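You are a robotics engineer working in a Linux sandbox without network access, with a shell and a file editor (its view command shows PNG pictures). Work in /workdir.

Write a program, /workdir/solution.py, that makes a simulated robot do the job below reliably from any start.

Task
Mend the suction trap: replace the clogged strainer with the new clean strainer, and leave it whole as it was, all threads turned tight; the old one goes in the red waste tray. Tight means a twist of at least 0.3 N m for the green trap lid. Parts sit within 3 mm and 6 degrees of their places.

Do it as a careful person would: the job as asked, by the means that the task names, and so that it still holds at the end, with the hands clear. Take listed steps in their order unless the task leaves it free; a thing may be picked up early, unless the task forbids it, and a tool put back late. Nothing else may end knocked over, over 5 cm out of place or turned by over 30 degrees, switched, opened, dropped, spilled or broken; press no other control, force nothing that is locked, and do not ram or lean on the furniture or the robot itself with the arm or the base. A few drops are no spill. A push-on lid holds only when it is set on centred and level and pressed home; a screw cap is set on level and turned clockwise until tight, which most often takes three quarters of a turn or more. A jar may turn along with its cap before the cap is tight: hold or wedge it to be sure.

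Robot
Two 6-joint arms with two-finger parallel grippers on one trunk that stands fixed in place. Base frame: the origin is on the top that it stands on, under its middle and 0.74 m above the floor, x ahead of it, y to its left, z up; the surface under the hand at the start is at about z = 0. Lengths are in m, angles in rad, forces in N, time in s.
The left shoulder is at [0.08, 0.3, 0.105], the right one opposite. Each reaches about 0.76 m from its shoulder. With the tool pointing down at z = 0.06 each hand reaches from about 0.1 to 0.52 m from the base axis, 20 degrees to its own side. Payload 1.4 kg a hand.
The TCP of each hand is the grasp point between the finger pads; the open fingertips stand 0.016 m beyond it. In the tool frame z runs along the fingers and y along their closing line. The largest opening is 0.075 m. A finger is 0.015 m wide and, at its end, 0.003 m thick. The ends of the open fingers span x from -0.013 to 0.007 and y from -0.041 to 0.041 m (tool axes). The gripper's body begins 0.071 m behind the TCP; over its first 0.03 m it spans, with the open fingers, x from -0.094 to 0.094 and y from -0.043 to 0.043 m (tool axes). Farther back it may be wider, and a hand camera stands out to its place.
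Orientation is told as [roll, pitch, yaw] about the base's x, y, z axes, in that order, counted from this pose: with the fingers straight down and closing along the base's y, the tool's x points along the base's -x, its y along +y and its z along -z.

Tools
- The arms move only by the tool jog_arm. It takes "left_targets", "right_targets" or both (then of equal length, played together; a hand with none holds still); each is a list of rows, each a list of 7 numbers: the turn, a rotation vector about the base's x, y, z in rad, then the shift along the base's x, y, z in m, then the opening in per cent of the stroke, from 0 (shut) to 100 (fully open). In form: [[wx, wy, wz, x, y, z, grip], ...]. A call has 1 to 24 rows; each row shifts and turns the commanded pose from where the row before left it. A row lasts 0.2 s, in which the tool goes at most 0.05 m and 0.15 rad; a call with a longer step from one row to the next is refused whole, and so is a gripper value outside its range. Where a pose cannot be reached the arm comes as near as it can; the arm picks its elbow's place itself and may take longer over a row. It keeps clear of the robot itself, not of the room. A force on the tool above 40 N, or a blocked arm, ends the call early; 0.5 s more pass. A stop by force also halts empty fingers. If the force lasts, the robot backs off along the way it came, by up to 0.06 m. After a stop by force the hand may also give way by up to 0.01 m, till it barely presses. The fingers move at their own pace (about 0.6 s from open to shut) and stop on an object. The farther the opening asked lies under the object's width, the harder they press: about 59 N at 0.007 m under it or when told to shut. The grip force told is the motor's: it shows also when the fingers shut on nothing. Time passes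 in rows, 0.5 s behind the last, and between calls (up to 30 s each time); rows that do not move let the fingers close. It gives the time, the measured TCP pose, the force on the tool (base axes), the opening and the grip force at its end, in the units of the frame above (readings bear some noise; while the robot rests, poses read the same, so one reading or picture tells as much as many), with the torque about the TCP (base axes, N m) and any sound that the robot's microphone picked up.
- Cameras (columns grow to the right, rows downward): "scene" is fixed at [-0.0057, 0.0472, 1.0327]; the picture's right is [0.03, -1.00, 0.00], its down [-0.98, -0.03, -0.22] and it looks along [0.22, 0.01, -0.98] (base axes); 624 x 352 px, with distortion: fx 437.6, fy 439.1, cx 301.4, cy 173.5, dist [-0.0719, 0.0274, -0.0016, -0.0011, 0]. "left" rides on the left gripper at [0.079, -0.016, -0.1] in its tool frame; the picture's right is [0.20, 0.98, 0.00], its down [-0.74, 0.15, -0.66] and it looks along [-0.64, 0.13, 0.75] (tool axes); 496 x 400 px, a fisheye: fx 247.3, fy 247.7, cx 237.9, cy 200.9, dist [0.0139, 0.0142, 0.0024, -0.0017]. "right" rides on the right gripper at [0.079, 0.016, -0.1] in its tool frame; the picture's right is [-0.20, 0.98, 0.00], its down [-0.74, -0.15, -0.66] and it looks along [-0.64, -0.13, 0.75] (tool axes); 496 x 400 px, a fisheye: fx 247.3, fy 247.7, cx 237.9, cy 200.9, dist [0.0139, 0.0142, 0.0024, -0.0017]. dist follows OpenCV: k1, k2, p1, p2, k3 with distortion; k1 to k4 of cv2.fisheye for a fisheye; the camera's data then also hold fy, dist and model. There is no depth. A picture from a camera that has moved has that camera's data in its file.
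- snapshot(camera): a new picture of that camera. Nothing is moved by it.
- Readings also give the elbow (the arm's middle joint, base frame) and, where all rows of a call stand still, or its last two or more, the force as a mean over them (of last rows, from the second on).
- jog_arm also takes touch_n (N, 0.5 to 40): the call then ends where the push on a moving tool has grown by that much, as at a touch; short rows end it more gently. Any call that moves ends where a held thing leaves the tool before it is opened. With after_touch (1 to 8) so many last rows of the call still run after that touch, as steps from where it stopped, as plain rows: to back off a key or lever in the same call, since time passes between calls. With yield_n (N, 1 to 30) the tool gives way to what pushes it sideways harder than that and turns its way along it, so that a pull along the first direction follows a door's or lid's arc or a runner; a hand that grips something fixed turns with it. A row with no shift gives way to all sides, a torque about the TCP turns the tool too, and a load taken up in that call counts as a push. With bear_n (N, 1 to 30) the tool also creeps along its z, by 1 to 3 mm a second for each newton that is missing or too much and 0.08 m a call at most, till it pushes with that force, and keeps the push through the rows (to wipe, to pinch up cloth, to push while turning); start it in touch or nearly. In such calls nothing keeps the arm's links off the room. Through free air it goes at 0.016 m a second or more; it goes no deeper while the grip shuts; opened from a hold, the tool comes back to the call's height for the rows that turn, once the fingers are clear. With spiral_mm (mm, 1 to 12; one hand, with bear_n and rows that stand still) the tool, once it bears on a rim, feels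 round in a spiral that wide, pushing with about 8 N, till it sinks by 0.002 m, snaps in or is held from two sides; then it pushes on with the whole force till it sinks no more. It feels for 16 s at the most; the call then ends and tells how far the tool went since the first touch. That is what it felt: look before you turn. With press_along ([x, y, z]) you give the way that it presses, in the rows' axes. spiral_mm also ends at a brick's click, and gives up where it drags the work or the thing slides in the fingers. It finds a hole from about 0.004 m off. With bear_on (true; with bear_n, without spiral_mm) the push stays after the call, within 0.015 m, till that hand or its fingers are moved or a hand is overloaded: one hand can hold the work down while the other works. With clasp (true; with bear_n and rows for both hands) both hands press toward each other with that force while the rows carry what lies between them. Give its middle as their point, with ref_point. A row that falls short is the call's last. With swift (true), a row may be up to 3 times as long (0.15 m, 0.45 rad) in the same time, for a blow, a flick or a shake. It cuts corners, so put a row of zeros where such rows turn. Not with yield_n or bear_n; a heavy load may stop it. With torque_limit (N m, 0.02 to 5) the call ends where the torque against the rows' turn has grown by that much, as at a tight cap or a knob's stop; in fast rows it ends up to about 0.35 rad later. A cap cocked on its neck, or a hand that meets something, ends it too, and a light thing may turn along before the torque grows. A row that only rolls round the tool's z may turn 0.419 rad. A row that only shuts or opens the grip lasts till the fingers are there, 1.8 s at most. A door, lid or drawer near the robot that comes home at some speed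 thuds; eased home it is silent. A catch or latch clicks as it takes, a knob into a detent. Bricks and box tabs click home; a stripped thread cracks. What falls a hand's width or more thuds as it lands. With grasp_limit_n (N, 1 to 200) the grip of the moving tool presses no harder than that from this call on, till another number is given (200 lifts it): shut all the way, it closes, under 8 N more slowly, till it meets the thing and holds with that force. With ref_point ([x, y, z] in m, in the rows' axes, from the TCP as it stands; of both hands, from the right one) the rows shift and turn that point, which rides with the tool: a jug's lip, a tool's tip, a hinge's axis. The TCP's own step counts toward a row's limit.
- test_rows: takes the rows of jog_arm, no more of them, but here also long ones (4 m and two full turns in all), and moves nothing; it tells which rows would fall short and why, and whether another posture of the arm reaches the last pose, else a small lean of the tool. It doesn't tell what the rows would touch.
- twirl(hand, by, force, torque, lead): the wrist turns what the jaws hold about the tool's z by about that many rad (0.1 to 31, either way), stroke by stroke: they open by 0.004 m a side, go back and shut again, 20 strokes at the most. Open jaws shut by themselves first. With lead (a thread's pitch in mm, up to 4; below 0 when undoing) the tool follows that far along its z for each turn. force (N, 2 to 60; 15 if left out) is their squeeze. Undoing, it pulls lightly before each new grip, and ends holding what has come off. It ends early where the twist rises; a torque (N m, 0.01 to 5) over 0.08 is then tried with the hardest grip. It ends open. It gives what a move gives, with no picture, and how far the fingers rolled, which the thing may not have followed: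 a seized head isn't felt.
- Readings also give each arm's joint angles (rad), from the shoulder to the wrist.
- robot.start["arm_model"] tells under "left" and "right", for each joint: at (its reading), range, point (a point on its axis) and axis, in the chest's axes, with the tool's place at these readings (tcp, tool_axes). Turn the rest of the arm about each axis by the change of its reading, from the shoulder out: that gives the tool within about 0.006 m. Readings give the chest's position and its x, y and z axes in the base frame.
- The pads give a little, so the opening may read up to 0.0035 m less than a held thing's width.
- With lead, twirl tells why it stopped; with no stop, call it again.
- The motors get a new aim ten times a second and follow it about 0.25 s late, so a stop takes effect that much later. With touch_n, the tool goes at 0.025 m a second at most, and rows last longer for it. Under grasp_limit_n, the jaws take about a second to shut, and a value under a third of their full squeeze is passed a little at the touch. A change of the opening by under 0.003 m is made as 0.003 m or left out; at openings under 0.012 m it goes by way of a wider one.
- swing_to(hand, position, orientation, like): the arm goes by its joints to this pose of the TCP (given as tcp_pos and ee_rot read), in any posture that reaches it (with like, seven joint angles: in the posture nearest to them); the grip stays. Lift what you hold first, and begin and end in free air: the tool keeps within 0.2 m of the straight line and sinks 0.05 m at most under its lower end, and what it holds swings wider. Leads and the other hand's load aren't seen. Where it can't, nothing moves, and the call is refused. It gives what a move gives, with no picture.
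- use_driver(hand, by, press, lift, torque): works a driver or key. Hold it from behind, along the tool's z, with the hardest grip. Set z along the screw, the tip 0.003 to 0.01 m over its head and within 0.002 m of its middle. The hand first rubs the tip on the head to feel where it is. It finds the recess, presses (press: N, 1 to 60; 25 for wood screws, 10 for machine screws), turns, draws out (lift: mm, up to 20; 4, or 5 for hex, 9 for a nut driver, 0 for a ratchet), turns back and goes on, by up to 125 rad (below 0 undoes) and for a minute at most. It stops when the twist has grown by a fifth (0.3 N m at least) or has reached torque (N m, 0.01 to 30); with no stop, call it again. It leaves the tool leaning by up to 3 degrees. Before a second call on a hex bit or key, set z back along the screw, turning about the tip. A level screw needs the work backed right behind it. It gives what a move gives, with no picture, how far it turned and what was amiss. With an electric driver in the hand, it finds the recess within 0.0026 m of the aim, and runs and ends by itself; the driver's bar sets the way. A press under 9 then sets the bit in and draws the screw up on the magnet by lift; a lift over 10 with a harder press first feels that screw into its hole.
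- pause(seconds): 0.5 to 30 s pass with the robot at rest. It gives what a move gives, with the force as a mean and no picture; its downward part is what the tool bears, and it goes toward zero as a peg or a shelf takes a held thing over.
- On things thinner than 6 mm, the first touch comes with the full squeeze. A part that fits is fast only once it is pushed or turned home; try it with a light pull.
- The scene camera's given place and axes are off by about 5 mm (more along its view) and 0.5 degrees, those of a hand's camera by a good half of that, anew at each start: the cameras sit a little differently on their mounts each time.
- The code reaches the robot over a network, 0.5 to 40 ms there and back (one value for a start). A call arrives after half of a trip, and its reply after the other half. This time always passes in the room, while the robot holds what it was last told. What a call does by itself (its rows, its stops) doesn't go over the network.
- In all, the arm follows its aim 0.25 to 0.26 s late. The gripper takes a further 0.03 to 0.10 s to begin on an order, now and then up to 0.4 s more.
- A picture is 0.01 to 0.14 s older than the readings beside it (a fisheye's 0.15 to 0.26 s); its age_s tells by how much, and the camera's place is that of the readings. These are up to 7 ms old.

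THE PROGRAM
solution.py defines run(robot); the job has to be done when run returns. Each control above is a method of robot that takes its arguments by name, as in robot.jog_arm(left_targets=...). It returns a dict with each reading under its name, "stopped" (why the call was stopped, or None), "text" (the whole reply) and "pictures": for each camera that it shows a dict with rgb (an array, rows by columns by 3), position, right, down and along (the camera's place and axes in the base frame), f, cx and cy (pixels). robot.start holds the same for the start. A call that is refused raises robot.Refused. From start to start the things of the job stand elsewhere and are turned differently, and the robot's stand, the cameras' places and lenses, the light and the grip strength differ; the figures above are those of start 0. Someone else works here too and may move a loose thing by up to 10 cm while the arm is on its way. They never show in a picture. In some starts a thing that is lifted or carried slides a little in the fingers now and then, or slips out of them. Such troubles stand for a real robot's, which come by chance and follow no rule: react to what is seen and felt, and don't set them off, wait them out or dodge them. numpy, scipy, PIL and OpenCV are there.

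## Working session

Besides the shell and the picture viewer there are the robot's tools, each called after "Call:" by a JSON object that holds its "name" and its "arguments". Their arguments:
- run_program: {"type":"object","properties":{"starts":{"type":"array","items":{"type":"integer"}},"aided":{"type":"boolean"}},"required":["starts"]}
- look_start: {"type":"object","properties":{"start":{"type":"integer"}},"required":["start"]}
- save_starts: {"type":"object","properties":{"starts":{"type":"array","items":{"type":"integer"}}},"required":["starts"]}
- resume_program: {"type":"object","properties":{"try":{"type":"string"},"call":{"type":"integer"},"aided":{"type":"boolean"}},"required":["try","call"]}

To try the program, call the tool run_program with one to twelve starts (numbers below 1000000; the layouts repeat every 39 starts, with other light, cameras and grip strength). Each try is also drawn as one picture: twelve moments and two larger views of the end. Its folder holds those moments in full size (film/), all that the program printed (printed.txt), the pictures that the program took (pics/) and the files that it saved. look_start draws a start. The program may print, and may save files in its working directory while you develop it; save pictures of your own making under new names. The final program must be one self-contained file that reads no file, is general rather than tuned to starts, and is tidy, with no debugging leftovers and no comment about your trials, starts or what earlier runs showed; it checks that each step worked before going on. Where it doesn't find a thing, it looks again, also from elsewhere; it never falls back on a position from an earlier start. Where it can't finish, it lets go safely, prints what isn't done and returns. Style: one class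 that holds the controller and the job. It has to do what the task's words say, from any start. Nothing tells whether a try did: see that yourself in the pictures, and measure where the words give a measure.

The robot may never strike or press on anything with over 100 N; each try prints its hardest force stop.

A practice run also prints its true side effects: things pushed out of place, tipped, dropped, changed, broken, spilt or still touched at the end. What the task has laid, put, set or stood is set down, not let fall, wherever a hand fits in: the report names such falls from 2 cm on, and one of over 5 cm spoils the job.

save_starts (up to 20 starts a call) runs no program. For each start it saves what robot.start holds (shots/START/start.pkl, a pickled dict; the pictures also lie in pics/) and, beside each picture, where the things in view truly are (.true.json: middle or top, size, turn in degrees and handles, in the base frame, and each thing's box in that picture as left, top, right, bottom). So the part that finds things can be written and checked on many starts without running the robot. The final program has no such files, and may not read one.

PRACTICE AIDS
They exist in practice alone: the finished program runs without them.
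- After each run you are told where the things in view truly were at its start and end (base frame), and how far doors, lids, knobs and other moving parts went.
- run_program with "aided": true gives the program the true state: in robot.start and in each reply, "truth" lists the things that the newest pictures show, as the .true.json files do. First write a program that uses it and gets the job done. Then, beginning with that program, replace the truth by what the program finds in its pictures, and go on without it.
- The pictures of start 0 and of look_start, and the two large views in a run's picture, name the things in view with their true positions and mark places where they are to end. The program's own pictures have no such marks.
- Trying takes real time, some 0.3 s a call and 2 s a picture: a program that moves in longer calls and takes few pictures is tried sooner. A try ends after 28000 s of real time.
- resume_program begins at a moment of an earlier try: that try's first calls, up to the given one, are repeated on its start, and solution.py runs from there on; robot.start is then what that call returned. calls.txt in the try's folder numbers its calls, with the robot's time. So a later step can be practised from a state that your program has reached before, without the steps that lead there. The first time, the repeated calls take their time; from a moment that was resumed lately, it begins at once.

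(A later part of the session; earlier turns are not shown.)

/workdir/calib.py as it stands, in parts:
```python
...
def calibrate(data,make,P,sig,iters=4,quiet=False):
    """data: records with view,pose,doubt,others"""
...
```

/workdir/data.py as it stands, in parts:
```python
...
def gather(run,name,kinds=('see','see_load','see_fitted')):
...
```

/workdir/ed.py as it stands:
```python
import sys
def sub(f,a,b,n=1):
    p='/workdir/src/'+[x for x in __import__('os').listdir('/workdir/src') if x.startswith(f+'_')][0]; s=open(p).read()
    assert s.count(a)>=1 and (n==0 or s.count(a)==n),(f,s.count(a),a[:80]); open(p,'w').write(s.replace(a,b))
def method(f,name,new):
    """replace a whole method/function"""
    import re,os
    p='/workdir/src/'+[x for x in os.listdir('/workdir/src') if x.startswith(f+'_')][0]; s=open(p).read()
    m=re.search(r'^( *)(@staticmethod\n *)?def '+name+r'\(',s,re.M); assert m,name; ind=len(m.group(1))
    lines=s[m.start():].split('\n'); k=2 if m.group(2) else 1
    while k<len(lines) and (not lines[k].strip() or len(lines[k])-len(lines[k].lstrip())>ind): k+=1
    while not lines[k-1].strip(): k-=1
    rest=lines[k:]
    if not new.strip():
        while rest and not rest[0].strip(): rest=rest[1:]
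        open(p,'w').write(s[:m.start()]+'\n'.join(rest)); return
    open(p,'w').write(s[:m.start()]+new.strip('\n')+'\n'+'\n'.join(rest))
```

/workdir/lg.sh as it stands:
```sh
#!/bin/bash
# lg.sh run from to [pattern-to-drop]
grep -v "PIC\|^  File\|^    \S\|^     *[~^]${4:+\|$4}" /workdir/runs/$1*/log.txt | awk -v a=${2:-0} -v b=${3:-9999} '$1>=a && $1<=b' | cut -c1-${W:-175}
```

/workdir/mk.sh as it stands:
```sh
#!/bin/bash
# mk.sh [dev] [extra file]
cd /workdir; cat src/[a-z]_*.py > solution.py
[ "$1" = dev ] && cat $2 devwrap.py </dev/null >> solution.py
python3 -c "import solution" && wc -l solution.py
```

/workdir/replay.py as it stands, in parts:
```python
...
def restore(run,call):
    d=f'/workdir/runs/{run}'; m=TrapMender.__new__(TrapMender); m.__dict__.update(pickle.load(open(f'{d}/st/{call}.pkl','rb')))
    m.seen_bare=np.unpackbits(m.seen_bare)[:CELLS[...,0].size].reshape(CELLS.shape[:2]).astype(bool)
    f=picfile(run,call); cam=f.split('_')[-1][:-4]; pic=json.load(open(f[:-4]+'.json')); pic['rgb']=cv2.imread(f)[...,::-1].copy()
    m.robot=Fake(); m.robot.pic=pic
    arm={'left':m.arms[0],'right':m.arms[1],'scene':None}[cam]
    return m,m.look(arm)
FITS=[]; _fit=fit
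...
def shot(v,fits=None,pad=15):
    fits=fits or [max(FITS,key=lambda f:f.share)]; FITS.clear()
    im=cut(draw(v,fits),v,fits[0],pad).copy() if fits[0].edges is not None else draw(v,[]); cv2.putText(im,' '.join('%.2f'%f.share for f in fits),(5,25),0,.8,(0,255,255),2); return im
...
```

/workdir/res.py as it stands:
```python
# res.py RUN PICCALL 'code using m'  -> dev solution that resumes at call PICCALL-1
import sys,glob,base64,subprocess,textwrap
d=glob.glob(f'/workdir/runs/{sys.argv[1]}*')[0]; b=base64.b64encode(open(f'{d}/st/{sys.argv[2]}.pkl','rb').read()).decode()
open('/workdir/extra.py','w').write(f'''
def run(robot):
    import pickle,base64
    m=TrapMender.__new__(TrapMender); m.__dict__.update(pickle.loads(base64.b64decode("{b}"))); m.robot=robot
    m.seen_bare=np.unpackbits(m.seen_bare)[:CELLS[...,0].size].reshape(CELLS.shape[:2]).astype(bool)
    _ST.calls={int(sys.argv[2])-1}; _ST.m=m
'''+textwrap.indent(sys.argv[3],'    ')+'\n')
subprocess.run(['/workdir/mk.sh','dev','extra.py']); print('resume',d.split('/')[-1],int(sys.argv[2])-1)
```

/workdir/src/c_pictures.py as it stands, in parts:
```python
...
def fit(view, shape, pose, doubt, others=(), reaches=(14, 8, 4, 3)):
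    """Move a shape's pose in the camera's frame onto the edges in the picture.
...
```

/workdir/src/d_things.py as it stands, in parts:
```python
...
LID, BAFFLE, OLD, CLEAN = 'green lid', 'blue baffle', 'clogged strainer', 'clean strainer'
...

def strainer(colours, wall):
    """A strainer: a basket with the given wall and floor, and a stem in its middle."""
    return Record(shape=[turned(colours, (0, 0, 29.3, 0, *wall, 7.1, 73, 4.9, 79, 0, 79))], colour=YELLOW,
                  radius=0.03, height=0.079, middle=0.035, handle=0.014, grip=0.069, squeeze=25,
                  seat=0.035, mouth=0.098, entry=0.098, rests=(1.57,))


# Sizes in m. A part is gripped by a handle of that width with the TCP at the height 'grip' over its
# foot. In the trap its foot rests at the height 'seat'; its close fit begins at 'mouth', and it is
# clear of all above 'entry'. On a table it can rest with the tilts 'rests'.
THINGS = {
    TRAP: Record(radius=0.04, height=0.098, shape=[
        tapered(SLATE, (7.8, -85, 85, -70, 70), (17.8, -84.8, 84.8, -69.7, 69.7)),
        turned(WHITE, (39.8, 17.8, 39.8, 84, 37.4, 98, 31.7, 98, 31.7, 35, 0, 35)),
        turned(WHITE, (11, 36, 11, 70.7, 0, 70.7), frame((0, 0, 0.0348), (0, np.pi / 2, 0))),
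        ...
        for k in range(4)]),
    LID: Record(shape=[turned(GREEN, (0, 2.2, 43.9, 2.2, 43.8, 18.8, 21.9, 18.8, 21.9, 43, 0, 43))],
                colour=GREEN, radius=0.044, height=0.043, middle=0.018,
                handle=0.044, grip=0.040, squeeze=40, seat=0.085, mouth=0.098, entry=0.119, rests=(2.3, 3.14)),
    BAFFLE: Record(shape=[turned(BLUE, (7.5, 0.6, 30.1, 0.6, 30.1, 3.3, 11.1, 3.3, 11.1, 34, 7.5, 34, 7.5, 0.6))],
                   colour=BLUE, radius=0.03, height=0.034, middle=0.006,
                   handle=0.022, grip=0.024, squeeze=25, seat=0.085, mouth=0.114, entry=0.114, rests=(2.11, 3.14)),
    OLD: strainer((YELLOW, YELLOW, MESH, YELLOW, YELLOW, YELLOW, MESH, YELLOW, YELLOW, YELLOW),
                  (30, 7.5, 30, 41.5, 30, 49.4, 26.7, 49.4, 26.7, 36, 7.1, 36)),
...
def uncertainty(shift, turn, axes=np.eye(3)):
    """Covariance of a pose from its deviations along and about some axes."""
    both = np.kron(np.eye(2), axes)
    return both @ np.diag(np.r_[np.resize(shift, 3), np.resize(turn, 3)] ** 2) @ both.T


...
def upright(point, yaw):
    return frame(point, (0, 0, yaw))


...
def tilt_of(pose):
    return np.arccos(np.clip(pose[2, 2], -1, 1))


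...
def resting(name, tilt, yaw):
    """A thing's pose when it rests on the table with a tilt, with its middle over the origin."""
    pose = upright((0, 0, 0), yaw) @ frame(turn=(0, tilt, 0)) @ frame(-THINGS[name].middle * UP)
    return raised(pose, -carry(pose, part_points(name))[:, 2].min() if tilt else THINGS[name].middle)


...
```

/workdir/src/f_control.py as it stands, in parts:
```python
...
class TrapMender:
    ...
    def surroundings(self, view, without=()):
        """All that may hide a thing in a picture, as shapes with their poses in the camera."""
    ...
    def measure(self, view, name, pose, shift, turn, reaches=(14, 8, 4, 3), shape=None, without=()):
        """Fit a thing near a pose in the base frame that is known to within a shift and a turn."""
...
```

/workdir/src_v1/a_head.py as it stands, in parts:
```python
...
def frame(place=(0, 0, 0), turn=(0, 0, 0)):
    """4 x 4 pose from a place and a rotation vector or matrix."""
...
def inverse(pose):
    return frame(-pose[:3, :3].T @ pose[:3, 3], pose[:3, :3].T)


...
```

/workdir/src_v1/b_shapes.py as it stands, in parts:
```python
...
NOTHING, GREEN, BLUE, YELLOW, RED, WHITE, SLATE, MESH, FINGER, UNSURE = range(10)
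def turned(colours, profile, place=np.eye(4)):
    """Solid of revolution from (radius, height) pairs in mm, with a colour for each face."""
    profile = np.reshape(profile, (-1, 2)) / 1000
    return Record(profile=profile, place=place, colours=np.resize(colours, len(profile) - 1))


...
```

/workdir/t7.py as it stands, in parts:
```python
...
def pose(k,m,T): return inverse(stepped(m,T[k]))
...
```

```bash
cd /workdir && W=250 ./lg.sh 019_start0 0 999 "errors\|settle" | head -30;  W=220 ./lg.sh 017_start3 0 190 | grep -B4 "left the tool" | cut -c1-200
```

```text
 125    0.0 see_trap True 0.85/0.69/0.60 at [190 48 0] tilt 0.0 err [-4.0 -1.7 -0.0] ttilt 0 yaw -57.2/-58.0
 125    0.0 see_fitted clogged strainer True 0.89/0.75/0.23 at [190 49 36] tilt 1.2 err [-4.8 -0.8 0.6] ttilt 0 rel [-0.8 0.9 0.6] in [-0.5 0.6 36.2]
 132  238.7 squeeze 0.013 F[1 -3 1] M[0.02 0.03 -0.01] 25.4
 133  239.8 LIFT 6 [-0.1 1.6 5.5 2.1 1.6 0.2] F[-0 -0 -4] M[-0.10 -0.03 0.01] 0.013
 134  241.0 LIFT 12 [-0.2 0.4 10.5 5.9 5.2 2.0] F[-0 3 -4] M[-0.09 -0.03 -0.05] 0.013
 135  242.3 LIFT 18 [-0.2 0.7 17.9 4.0 2.3 -0.4] F[1 0 -4] M[-0.11 0.01 0.01] 0.013
 136  242.3 {'name': 'clogged strainer', 'centre': [0.194, 0.05, 0.093], 'size': [0.06, 0.06, 0.079], 'yaw': -58.0, 'tilt': 0, 'foot_top_z': [0.054, 0.133]}
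 137  243.5 LIFT 24 [-0.2 1.7 23.1 0.8 2.0 3.2] F[1 1 -3] M[-0.10 0.00 0.03] 0.013
 138  244.6 LIFT 30 [-0.2 1.2 27.6 5.9 5.1 0.4] F[-1 4 -4] M[-0.11 -0.01 0.01] 0.013
 139  245.9 LIFT 36 [-0.4 0.5 34.5 4.7 0.9 -1.2] F[1 2 -4] M[-0.10 0.00 -0.03] 0.013
 140  245.9 {'name': 'clogged strainer', 'centre': [0.194, 0.05, 0.106], 'size': [0.06, 0.06, 0.079], 'yaw': -56.0, 'tilt': 0, 'foot_top_z': [0.066, 0.145]}
 141  247.6 TEXT stopped in row 4 (left hand): the held thing left the tool; the commanded pose is now the measured one []
 141  247.6 Traceback (most recent call last):
 146  247.9   see_trap True 0.81/0.85/0.84 at [408 468 0] tilt 0.0 err [6.6 4.0 0.0] ttilt 0 yaw -62.3/-62.0
 146  247.9   see_fitted clogged strainer True 0.90/0.87/0.44 at [409 469 37] tilt 0.1 err [6.8 3.7 1.3] ttilt 0 rel [0.2 -0.3 1.3] in [-0.2 1.5 36.8]
 151  253.8   settle [-1.8 -1.4 -0.5 -2.0 4.5 -1.1]
 153  257.0   squeeze 0.0131 F[5 3 1] M[-0.02 -0.06 0.00] 22.3
 154  259.0   TEXT stopped in row 5 (left hand): the held thing left the tool; the commanded pose is now the measured one ['stopped in row 5 (left hand): the held thing left the tool; the commanded po
```

```bash
cd /workdir && python3 res.py 017_start3 271 '
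arm=m.arms[0]; m.get_in_step(arm)
for k,(yaw,lean,dx) in enumerate([(0.6,0.1,-0.04),(0.0,0.0,-0.03),(1.6,0.1,-0.04),(1.6,0.3,-0.0)]):
    pose=upright((0.418,0.655,0),yaw)@frame((dx,0,0))@leaning(0.085,lean)
    if m.solve(arm,pose) is None: _log("no",k); continue
    m.travel(arm,pose); m.look(arm); _log(_ST.truth.get("green trap lid"))
'
```

```text
1652 solution.py
resume 017_start3 270
```

View /workdir/runs/017_start3/pics/309_scene.png

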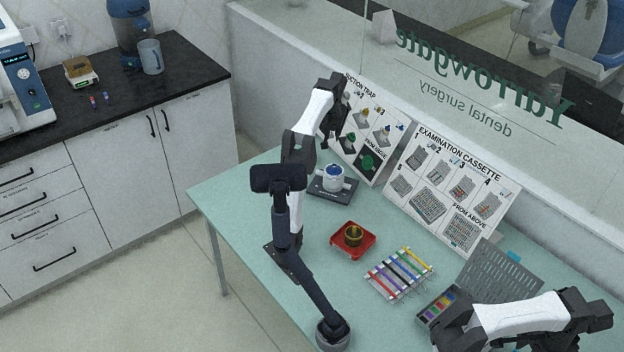

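Call:
{"name": "resume_program", "arguments": {"try": "017_start3", "call": 270, "aided": true}}

```text
start 3: the program ran to its end; ended at 420 s after 1 calls; force stops 0; side effects: none; picture: runs/020_start3/film.png
truly, at the start (base frame, m): suction trap middle [0.401, 0.464, 0.049], turned -62.0 degrees; clean strainer middle [0.215, 0.453, 0.04], turned 72.0 degrees; green trap lid middle [0.401, 0.464, 0.107], turned -59.0 degrees; red waste tray top [0.28, 0.222, 0.004], turned -80.0 degrees; large steel cassette middle [0.31, -0.21, 0.018], turned -90.0 degrees; large cassette lid middle [0.437, -0.21, 0.125], turned to 112.0 degrees (shut 0.0, open 112.0); blue mirror middle [0.327, 0.013, 0.019], turned -90.0 degrees; black spatula middle [0.295, 0.014, 0.019], turned -90.0 degrees; purple burnisher middle [0.263, 0.018, 0.019], turned -90.0 degrees; green plugger middle [0.359, 0.018, 0.019], turned -90.0 degrees; red scaler middle [0.231, 0.018, 0.019], turned -90.0 degrees; instrument rest middle [0.31, 0.032, 0.01], turned -90.0 degrees; yellow probe middle [0.391, 0.018, 0.019], turned -90.0 degrees; red waste tray middle [0.28, 0.222, 0.014], turned -80.0 degrees
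truly, at the end (base frame, m): suction trap middle [0.401, 0.464, 0.049], turned -62.0 degrees; clean strainer middle [0.401, 0.465, 0.075], turned 56.0 degrees; blue baffle middle [0.402, 0.465, 0.102], turned -44.0 degrees; green trap lid middle [0.418, 0.655, 0.022], turned -80.0 degrees; clogged strainer middle [0.283, 0.223, 0.044], turned -108.0 degrees; red waste tray top [0.28, 0.222, 0.004], turned -80.0 degrees; large steel cassette middle [0.31, -0.21, 0.018], turned -90.0 degrees; large cassette lid middle [0.437, -0.21, 0.125], turned to 112.0 degrees (shut 0.0, open 112.0); leaflet middle [0.642, 0.572, 0.133], turned -97.0 degrees; red waste tray middle [0.28, 0.222, 0.014], turned -80.0 degrees
truly, parts that move: large cassette lid turns from 0 (shut) to 112 (open) degrees: 112 at the start, 112 to 112 on the way, 112 at the end
calls 271 pics 0 clock 419.9 cpu 0
```

```bash
cd /workdir && python3 res.py 017_start3 271 '
arm=m.arms[0]; m.get_in_step(arm)
for k,(yaw,lean,dx,z) in enumerate([(0.8,0.45,-0.02,0.10),(0.8,0.3,-0.03,0.07),(0.3,0.45,-0.02,0.075),(1.3,0.6,-0.0,0.07)]):
    pose=upright((0.424,0.658,0),yaw)@frame((dx,0,0))@leaning(z,lean)
    if m.solve(arm,pose) is None: _log("no",k); continue
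    m.travel(arm,pose); m.look(arm); _log(_ST.truth.get("green trap lid"))
'
```

```text
1652 solution.py
resume 017_start3 270
```

Call:
{"name": "resume_program", "arguments": {"try": "017_start3", "call": 270, "aided": true}}

```text
start 3: the program ran to its end; ended at 434 s after 10 calls; force stops 0; side effects: none; picture: runs/021_start3/film.png
truly, at the start (base frame, m): suction trap middle [0.401, 0.464, 0.049], turned -62.0 degrees; clean strainer middle [0.215, 0.453, 0.04], turned 72.0 degrees; green trap lid middle [0.401, 0.464, 0.107], turned -59.0 degrees; red waste tray top [0.28, 0.222, 0.004], turned -80.0 degrees; large steel cassette middle [0.31, -0.21, 0.018], turned -90.0 degrees; large cassette lid middle [0.437, -0.21, 0.125], turned to 112.0 degrees (shut 0.0, open 112.0); blue mirror middle [0.327, 0.013, 0.019], turned -90.0 degrees; black spatula middle [0.295, 0.014, 0.019], turned -90.0 degrees; purple burnisher middle [0.263, 0.018, 0.019], turned -90.0 degrees; green plugger middle [0.359, 0.018, 0.019], turned -90.0 degrees; red scaler middle [0.231, 0.018, 0.019], turned -90.0 degrees; instrument rest middle [0.31, 0.032, 0.01], turned -90.0 degrees; yellow probe middle [0.391, 0.018, 0.019], turned -90.0 degrees; red waste tray middle [0.28, 0.222, 0.014], turned -80.0 degrees
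truly, at the end (base frame, m): suction trap middle [0.401, 0.464, 0.049], turned -62.0 degrees; blue baffle middle [0.402, 0.465, 0.102], turned -44.0 degrees; green trap lid middle [0.418, 0.655, 0.022], turned -80.0 degrees; clogged strainer middle [0.283, 0.223, 0.044], turned -108.0 degrees; red waste tray top [0.28, 0.222, 0.004], turned -80.0 degrees; leaflet middle [0.642, 0.572, 0.133], turned -97.0 degrees; large steel cassette middle [0.31, -0.21, 0.018], turned -90.0 degrees; large cassette lid middle [0.437, -0.21, 0.125], turned to 112.0 degrees (shut 0.0, open 112.0)
truly, parts that move: large cassette lid turns from 0 (shut) to 112 (open) degrees: 112 at the start, 112 to 112 on the way, 112 at the end
calls 280 pics 4 clock 433.9 cpu 1
```

```bash
cd /workdir && cat runs/021_start3/log.txt | cut -c1-170 | head -20; python3 - <<'E'
import cv2,numpy as np,glob
fs=sorted(glob.glob('/workdir/runs/021_start3/pics/*left.png'))[-4:]
print(fs)
ims=[cv2.resize(cv2.imread(f)[20:260,120:360],None,fx=2.5,fy=2.5,interpolation=cv2.INTER_CUBIC) for f in fs]
ims=[np.clip(255*(i/255.)**0.6,0,255).astype(np.uint8) for i in ims]
while len(ims)<4: ims.append(0*ims[0])
cv2.imwrite('/workdir/viz/m.png',np.vstack([np.hstack(ims[:2]),np.hstack(ims[2:])]))
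E
```

```text
 272  423.0 travel left to [410 644 100] miss [-2.0 0.3 -2.8 -2.1 2.4 3.2] room [86.0 56.6 56.6]
 273  423.0 PIC left
 273  423.0 {'name': 'green trap lid', 'centre': [0.418, 0.655, 0.022], 'size': [0.088, 0.088, 0.043], 'yaw': -80.0, 'tilt': 180, 'foot_top_z': [0.0, 0.043]}
 274  424.6 travel left to [403 636 70] miss [-1.6 -1.2 -3.2 -5.6 3.1 1.1] room [54.1 42.5 42.5]
 275  424.6 PIC left
 275  424.6 {'name': 'green trap lid', 'centre': [0.418, 0.655, 0.022], 'size': [0.088, 0.088, 0.043], 'yaw': -80.0, 'tilt': 180, 'foot_top_z': [0.0, 0.043]}
 276  427.3 travel left to [405 652 75] miss [1.3 1.1 4.6 8.9 -9.0 -7.4] room [55.8 55.7 58.2]
 277  427.3 PIC left
 277  427.3 {'name': 'green trap lid', 'centre': [0.418, 0.655, 0.022], 'size': [0.088, 0.088, 0.043], 'yaw': -80.0, 'tilt': 180, 'foot_top_z': [0.0, 0.043]}
 279  433.9 travel left to [424 658 70] miss [-0.8 1.9 -3.5 4.2 7.8 15.7] room [60.7 -22.3 -22.3]
 280  433.9 PIC left
 280  433.9 {'name': 'green trap lid', 'centre': [0.418, 0.655, 0.022], 'size': [0.088, 0.088, 0.043], 'yaw': -80.0, 'tilt': 180, 'foot_top_z': [0.0, 0.043]}
 280  433.9 left errors [-5.2 -7.8 9.3 -29.0 -3.0 -20.9 0.3 0.8 2.8 -4.1 1.4 2.0 407.2 466.0 -1087.7] lag [1.1 -1.3 -0.2 -3.8 9.3 7.7 6.8 24.5 13.0 10.2 10.0 8.4]
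 280  433.9 right errors [0.0 0.0 0.0 0.0 0.0 0.0 -2.1 0.4 -3.4 -1.5 -0.0 0.6 0.0 0.0 0.0] lag [2.7 1.4 -8.9 -6.0 -8.1 1.9 6.4 6.9 12.5 9.4 10.2 9.6]
['/workdir/runs/021_start3/pics/314_left.png', '/workdir/runs/021_start3/pics/316_left.png', '/workdir/runs/021_start3/pics/318_left.png', '/workdir/runs/021_start3/pics/321_left.png']
```

View /workdir/viz/m.png

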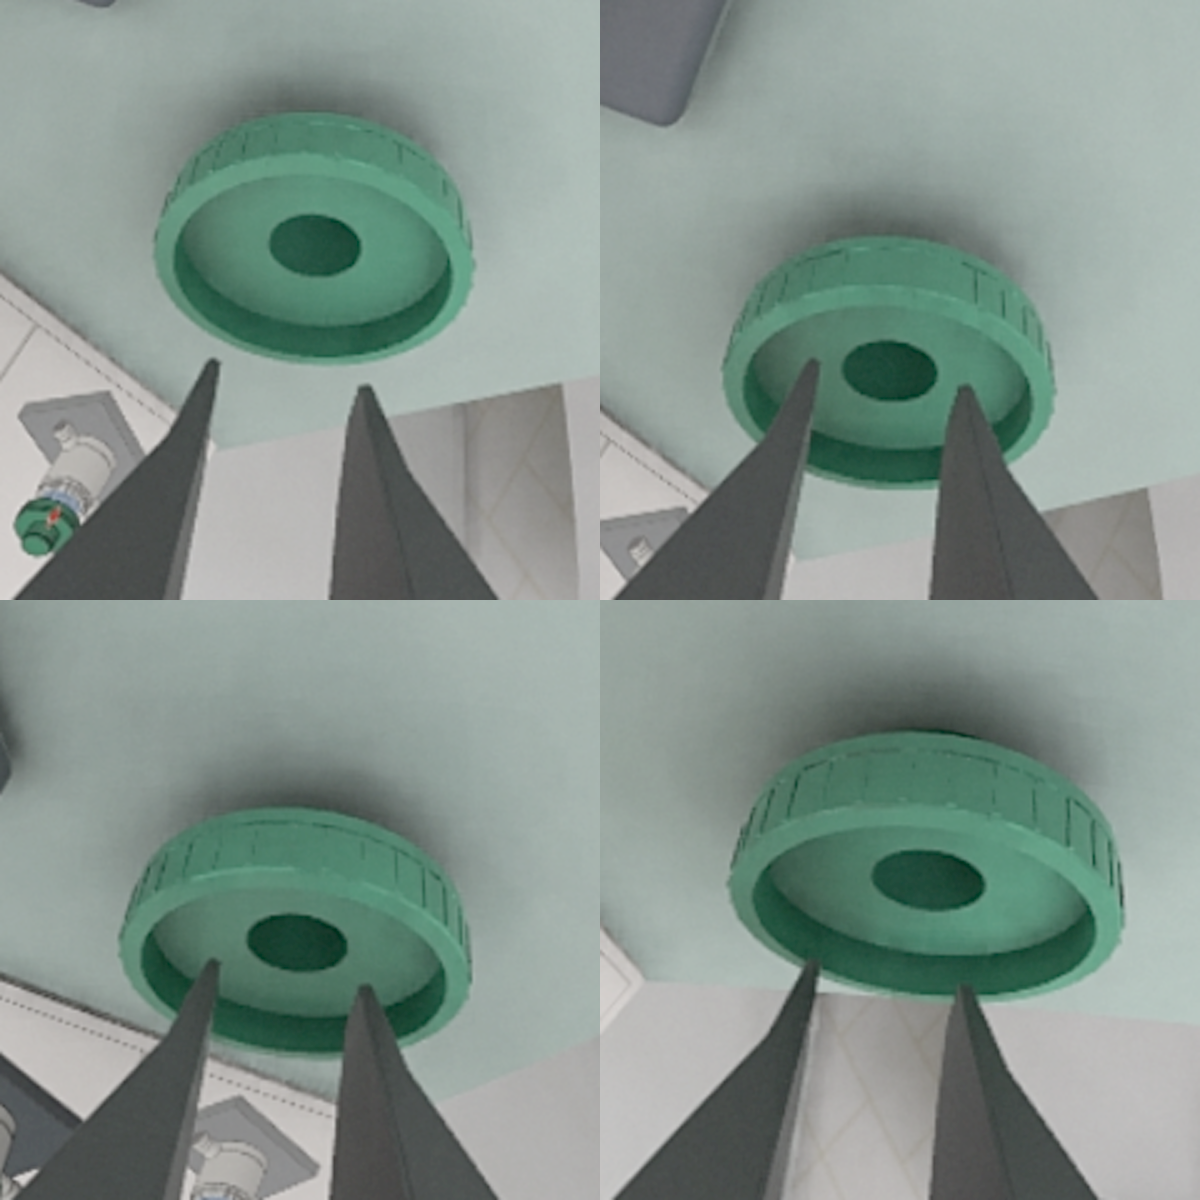

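```bash
cd /workdir && rm -rf src_v2 && cp -r src src_v2 && python3 - <<'E'
from ed import *
sub('d','''def strainer(colours, wall):
    """A strainer: a basket with the given wall and floor, and a stem in its middle."""
    return Record(shape=[turned(colours, (0, 0, 29.3, 0, *wall, 7.1, 73, 4.9, 79, 0, 79))], colour=YELLOW,
                  radius=0.03, height=0.079, middle=0.035, handle=0.014, grip=0.069, squeeze=25,
                  seat=0.035, mouth=0.098, entry=0.098, rests=(1.57,))


# Sizes in m. A part is gripped by a handle of that width with the TCP at the height 'grip' over its
# foot. In the trap its foot rests at the height 'seat'; its close fit begins at 'mouth', and it is
# clear of all above 'entry'. On a table it can rest with the tilts 'rests'.
''','''def strainer(colours, wall):
    """A strainer: a basket with the given wall and floor, and a stem in its middle."""
    return Record(shape=[turned(colours, (0, 0, 29.3, 0, *wall, 7.1, 73, 4.9, 79, 0, 79))], colour=YELLOW,
                  radius=0.03, height=0.079, middle=0.035, handle=0.014, grip=0.069, squeeze=25,
                  seat=0.035, mouths=(0.098,), entry=0.098, rests=(1.57, 2.27), rights_itself=0.45,
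                  pinches=((0.014, 0, 0.066, (-45, -30, 15, 30, 45, 60, 75, 90)), (0.06, 0, 0.035, (-100, -70, 110))))


# Sizes in m. A part is gripped by a handle of that width with the TCP at the height 'grip' over its
# foot. In the trap its foot rests at the height 'seat'; close fits begin at the heights 'mouths', and
# it is clear of all above 'entry'. On a table it can also rest with the tilts 'rests'; from a tilt up
# to 'rights_itself' it settles upright. Toppled, it is taken by one of its 'pinches': the width, the
# TCP's distance from the axis and its height, and the leans of the fingers in degrees.
''')
sub('d','''    LID: Record(shape=[turned(GREEN, (0, 2.2, 43.9, 2.2, 43.8, 18.8, 21.9, 18.8, 21.9, 43, 0, 43))],
                colour=GREEN, radius=0.044, height=0.043, middle=0.018,
                handle=0.044, grip=0.040, squeeze=40, seat=0.085, mouth=0.098, entry=0.119, rests=(2.3, 3.14)),
''','''    LID: Record(shape=[turned(GREEN, (0, 37, 13.4, 37, 13.4, 13.5, 38.3, 13.5, 38.3, 0.5, 42, 0.5, 43.9, 2.2,
                                      43.8, 18.8, 21.9, 18.8, 21.9, 43, 0, 43))],
                colour=GREEN, radius=0.044, height=0.043, middle=0.018, handle=0.044, grip=0.040, squeeze=40,
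                seat=0.085, mouths=(0.106, 0.098), entry=0.119, rests=(2.3, 3.14), rights_itself=0.85,
                pinches=((0.044, 0, 0.033, (-30, 15, 45, 75, 88)), (0.006, 0.041, -0.004, (150, 165, 180, 195, 210)))),
''')
sub('d','''                   colour=BLUE, radius=0.03, height=0.034, middle=0.006,
                   handle=0.022, grip=0.024, squeeze=25, seat=0.085, mouth=0.114, entry=0.114, rests=(2.11, 3.14)),
''','''                   colour=BLUE, radius=0.03, height=0.034, middle=0.006, handle=0.022, grip=0.024, squeeze=25,
                   seat=0.085, mouths=(0.114, 0.098), entry=0.114, rests=(2.11, 3.14), rights_itself=0.95,
                   pinches=((0.022, 0, 0.022, (-30, 15, 45, 75)), (0.06, 0, 0.002, (-160, -100, -80, 80, 100, 160, 180)))),
''')
E
python3 - <<'E'
import os; os.chdir('/workdir')
from replay import *
ims=[]
for c in (273,275,277,280):
    m,v=restore('021_start3',c); FITS.clear()
    r=m.measure(v,LID,frame((0.424,0.658,0))@resting(LID,3.14,0),(0.012,0.012,0.007),(0.15,0.15,0.3),(20,12,6,4,3))
    print(r.share,r.place[:3,3].round(4),np.degrees(tilt_of(r.place)),r.region.bare); ims.append(cv2.resize(shot(v),(600,480)))
cv2.imwrite('viz/m.png',np.vstack([np.hstack(ims[:2]),np.hstack(ims[2:])]))
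E
```

```text
0.9643987341772152 [0.4206 0.6591 0.0486] 179.6242630688407 0.89797497
0.9699828473413379 [0.4206 0.659  0.049 ] 179.64668212569174 0.8830263
0.8849206349206349 [0.4216 0.6597 0.0481] 179.2360089745096 0.7483505
0.8134601316752013 [0.4201 0.6596 0.0489] 179.09684547232945 0.6402674
```

View /workdir/viz/m.png

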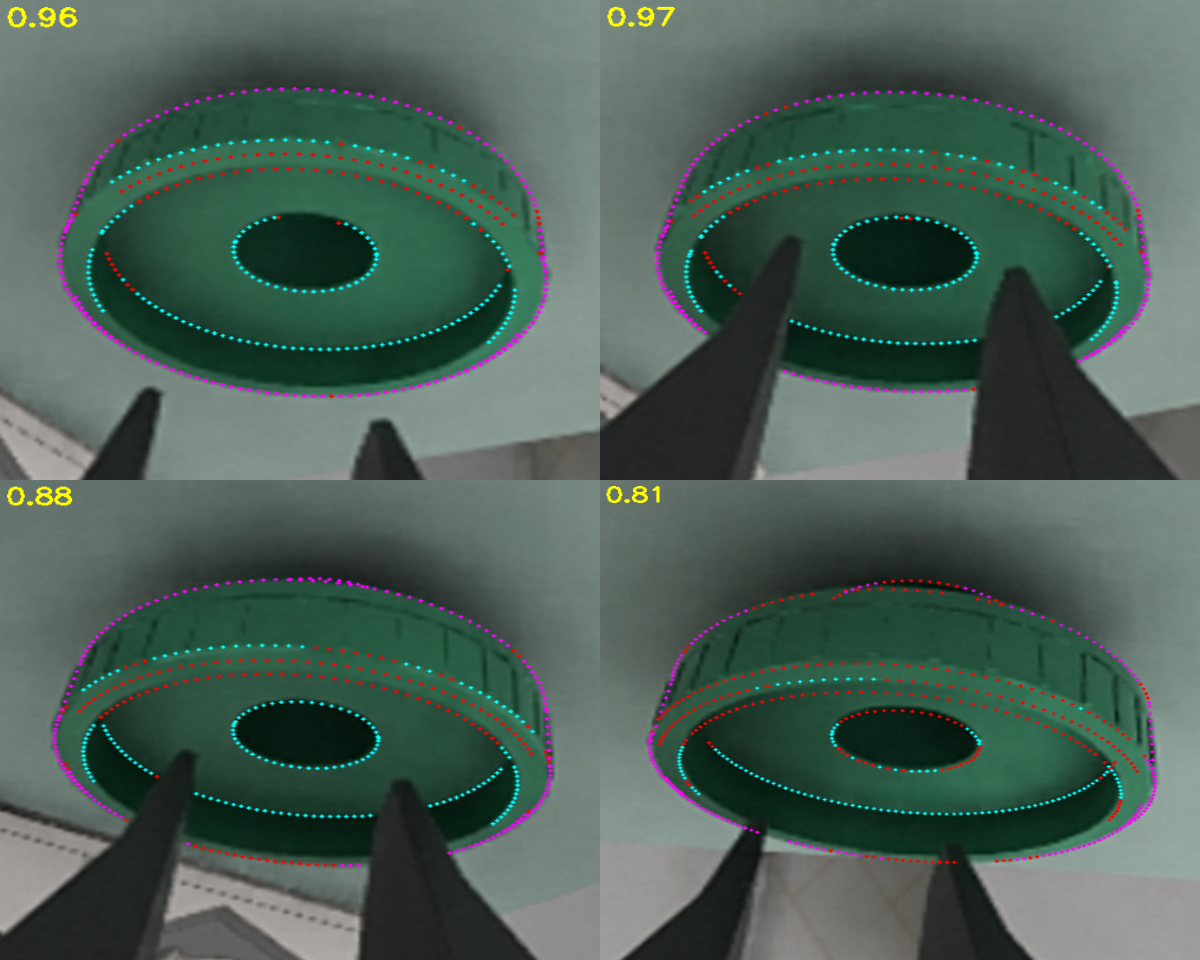

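```bash
cd /workdir && cat calib.py | head -60; cat data.py | head -30; cat dev.py | head -40
```

```text
from dev import *
from scipy.spatial import cKDTree
def calibrate(data,make,P,sig,iters=4,quiet=False):
    """data: records with view,pose,doubt,others"""
    P=dict(P); keys=[k for k in sig]; P0=dict(P)
    for it in range(iters):
        H=np.diag([1/sig[k]**2 for k in keys]); g=np.array([(P0[k]-P[k])/sig[k]**2 for k in keys]); sh=make(**P); ms=[]
        for d in data:
            f=fit(d.view,sh,d.pose,d.doubt,d.others,reaches=(30,20,14,8,4,3) if it==0 else (6,4,3)); d.fit=f
            if f.share<.35: continue
            d.pose=f.pose; e=f.edges; pts=carry(f.pose,e.own); A=pixel_rates(d.view,pts,e.normals,f.pose[:3,3])
            eye=inverse(f.pose)[:3,3]; pitch=max(.001,3*np.linalg.norm(f.pose[:3,3])/d.view.focal[0]); B=[]
            def near(sh):
                c,t=contours(sh,eye,.0007); i=cKDTree(c).query(e.own)[1]; dd=c[i]-e.own; return dd-t[i]*np.sum(dd*t[i],1)[:,None]
            b=near(sh)
            for k in keys:
                dd=(near(make(**{**P,k:P[k]+.1}))-b)/.1
                dd[np.linalg.norm(dd,axis=1)>.002]=0
                B.append(np.sum(A[:,:3]*(dd@f.pose[:3,:3].T),1))
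            B=np.array(B).T; W=e.weights[:,None]; K=np.linalg.inv(A.T@(W*A)+np.linalg.inv(d.doubt)); C=B.T@(W*A)
            H+=B.T@(W*B)-C@K@C.T; g+=B.T@(e.weights*e.miss)-C@K@A.T@(e.weights*e.miss); ms.append((f.share,np.median(abs(e.miss[~e.crease]))))
        x=np.linalg.solve(H,g)
        for k,v in zip(keys,x): P[k]+=v
        print(it,len(ms),np.mean(ms,0),{k:round(float(P[k]),2) for k in keys})
    return P
def loose(t=.02,r=.1): return np.diag([t*t]*3+[r*r]*3)
def truepose(t,h):
    return frame(np.array(t['centre'])-[0,0,h/2],[0,0,np.radians(t['yaw'])])
MOUNT={}
def mount_of(sn,st):
    G=[]
    for s in sn:
        v=make_view(s.pic,campose(s.pic)); m=inverse(toolpose(s.read))@v.pose
        f=fit(v,gripper_shape(s.read['left_width']),inverse(m),np.diag([.003**2]*3+[.005**2]*3),reaches=(16,10,6,5))
        G.append(np.r_[gap(m,inverse(f.pose)),f.share])
    G=np.array(G); print('mount',st,np.median(G,0)*1000,(np.percentile(G,84,0)-np.percentile(G,16,0))*500)
    return stepped(m,np.median(G,0)[:6])
def closed(pb=0,qx=85,qy=70,pt=6,px=85,py=70,rb=38,zl=85,zs=104,rs=44,rk=22,zk=128,rp=11,zp=50,lp=75,zq=50,lq=75,rq=11,ch=1.5,rs0=44):
    side=lambda s,z: frame((0,0,z/1000),(0,s*np.pi/2,0))
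    return [tapered(SLATE,(pb,-qx,qx,-qy,qy),(pt,-px,px,-py,py)),turned(WHITE,(rb,pt,rb,zl)),
      turned(WHITE,(rp,36,rp,lp,0,lp),side(1,zp)),turned(WHITE,(rq,36,rq,lq,0,lq),side(-1,zq)),
      turned(GREEN,(0,zl,rs0,zl,rs,zs,rk,zs,rk,zk,0,zk))]
from replay import *
import re
import calib; calib.fit=_fit if '_fit' in dir() else calib.fit
def gather(run,name,kinds=('see','see_load','see_fitted')):
    out=[]; L=open(glob.glob(f'/workdir/runs/{run}*')[0]+'/log.txt').read().split('\n'); run=os.path.basename(glob.glob(f'/workdir/runs/{run}*')[0])
    for l in L:
        w=l.split()
        if len(w)<4 or w[2] not in kinds or (w[2]!='see_load' and name not in l) or (w[2]=='see' and 'True' not in l): continue
        c=int(w[0]); m,v=restore(run,c)
        if not v.arm or not v.arm.calibrated or m.pose_of(name) is None or (w[2]=='see_load' and v.arm.load!=name): continue
        near=TRAP in m.standing and m.see_trap(v)
        back=inverse(v.pose); p=m.pose_of(name); e=re.search(r'at \[(\S+) (\S+) (\S+)\]',l); at=np.array(e.groups(),float)/1000
        if w[2]=='see_load':
            r=np.array(re.search(r'rel \[(\S+) (\S+) (\S+)\]',l).groups(),float)/1000 if 'rel' in l else np.zeros(3)
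            p=frame(at-r*[0,0,1],p[:3,:3]); d=uncertainty((.003,.003,.001 if near else .003),(.03,.03,.001),back[:3,:3])
        elif w[2]=='see_fitted':
            if name==LID: continue
            p=m.standing[TRAP]@frame((0,0,THINGS[name].seat)); d=uncertainty((.0008,.0008,.0003),(.004,.004,.001),back[:3,:3])
        else:
            if np.linalg.norm(at-v.pose[:3,3])>.3: continue
            p=frame((*at[:2],.004*(name==OLD))); d=uncertainty((.004,.004,.002),(.01,.01,.001),back[:3,:3])
        out.append(Record(view=v,pose=back@p,doubt=d,others=m.surroundings(v,(name,)),call=c,run=run,kind=w[2]))
    return out
import pickle,glob,json,sys,time
def _load():
    import os
    for f in sorted(glob.glob('/workdir/src/[a-e]_*.py')): exec(compile(open(f).read(),f,'exec'),globals())
_load()
np.set_printoptions(precision=4,suppress=True,linewidth=160)
def campose(p):
    R=np.array([p['right'],p['down'],p['along']]).T; u,_,v=np.linalg.svd(R)
    return frame(p['position'],u@v)
def toolpose(o,h='left'): return frame(o[h+'_tcp_pos'],Rotation.from_euler('xyz',o[h+'_ee_rot']).as_matrix()@TOOL_DOWN)
def snaps(run,cam='left'):
    L=pickle.load(open(f'/workdir/runs/{run}/log.pkl','rb')); last=None; out=[]
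    for l in L:
        if l[0]=='snap':
            if l[1]==cam: out.append(Record(pic=l[2]['pictures'][cam],read=last,truth={t['name']:t for t in l[2].get('truth',[]) if 'centre' in t}))
        elif l[0]!='rec' and 'left_tcp_pos' in l[2]: last=l[2]
    return out
def draw(view,fits,S=3):
    im=cv2.resize(np.clip(view.rgb,0,255).astype(np.uint8)[...,::-1],None,fx=S,fy=S,interpolation=cv2.INTER_CUBIC)
    for f in fits:
        e=f.edges
        if e is None: continue
        px=project(view,carry(f.pose,e.own))
        for p,w,m,c in zip(px,e.weights,e.miss,e.crease):
            col=((255,255,0) if c else (255,0,255)) if w>.03 else (0,0,255)
            cv2.circle(im,tuple(((p+.5)*S*4-2).round().astype(int)),5,col,-1,cv2.LINE_AA,2)
    return im
def sheet(ims,cols=3,S=520,out='/workdir/viz/m.png'):
    ims=[cv2.resize(i,(S,int(S*i.shape[0]/i.shape[1])),interpolation=cv2.INTER_AREA) for i in ims]
    H=max(i.shape[0] for i in ims); ims=[cv2.copyMakeBorder(i,0,H-i.shape[0],0,0,0) for i in ims]
    while len(ims)%cols: ims.append(np.zeros_like(ims[0]))
    cv2.imwrite(out,np.vstack([np.hstack(ims[i:i+cols]) for i in range(0,len(ims),cols)]))
def cut(im,view,f,pad=12,S=3):
    px=project(view,carry(f.pose,f.edges.own)); c=(px.min(0)+px.max(0))/2; h=int(((px.max(0)-px.min(0)).max()/2+pad)*S); x,y=(c*S).astype(int)+900
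    return cv2.copyMakeBorder(im,900,900,900,900,0)[y-h:y+h,x-h:x+h]
```

```bash
cd /workdir && cat > t30.py <<'E'
from data import *
from calib import calibrate
D=[]
for r in ('017_start0','017_start3','017_start4','017_start2'): D+=gather(r,LID,('see','see_load'))[:9]
for c in (273,275,277,280):
    m,v=restore('021_start3',c); back=inverse(v.pose)
    for _ in range(2): D.append(Record(view=v,pose=back@frame((0.4215,0.66,0.003))@resting(LID,np.pi,0),doubt=uncertainty((.004,.004,.004),(.01,.01,.001),back[:3,:3]),others=m.surroundings(v,(LID,)),kind='up'))
print(len(D))
def make(rs=13.4,zc=13.5,ri=38.3,z0=.5,r0=43.9,r1=43.8,z1=18.8,rk=21.9,rk2=21.9,zk=43):
    return [turned(GREEN,(0,37,rs,37,rs,zc,ri,zc,ri,z0,r0,z0,r1,z1,rk,z1,rk2,zk,0,zk))]
P=dict(rs=13.4,zc=13.5,ri=38.3,z0=1.0,r0=43.9,r1=43.8,z1=18.8,rk=21.9,rk2=21.9,zk=43)
P=calibrate(D,make,P,dict(rs=1,zc=1,ri=1,z0=1,r0=.3,r1=1,z1=1,rk=1,rk2=.3,zk=.05),3)
for d in D[-8::2]: print(d.fit.share,(d.view.pose@d.pose)[:3,3])
E
time python3 t30.py
```

```text
38
0 38 [0.9234 0.3059] {'rs': 13.27, 'zc': 14.08, 'ri': 38.36, 'z0': 1.52, 'r0': 43.76, 'r1': 43.72, 'z1': 18.74, 'rk': 21.58, 'rk2': 21.84, 'zk': 43.01}
1 38 [0.9368 0.2608] {'rs': 13.2, 'zc': 14.31, 'ri': 38.19, 'z0': 1.81, 'r0': 43.61, 'r1': 43.6, 'z1': 18.76, 'rk': 21.37, 'rk2': 21.77, 'zk': 43.01}
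2 38 [0.9379 0.2539] {'rs': 13.14, 'zc': 14.48, 'ri': 38.03, 'z0': 2.06, 'r0': 43.47, 'r1': 43.46, 'z1': 18.8, 'rk': 21.21, 'rk2': 21.7, 'zk': 43.01}
0.9753896636587367 [0.4206 0.659  0.0486]
0.9725776965265083 [0.4206 0.6589 0.0491]
0.8877305533279872 [0.4209 0.6593 0.0487]
0.865979381443299 [0.4202 0.6597 0.0485]
real	0m28.045s
user	0m26.640s
sys	0m0.696s
```

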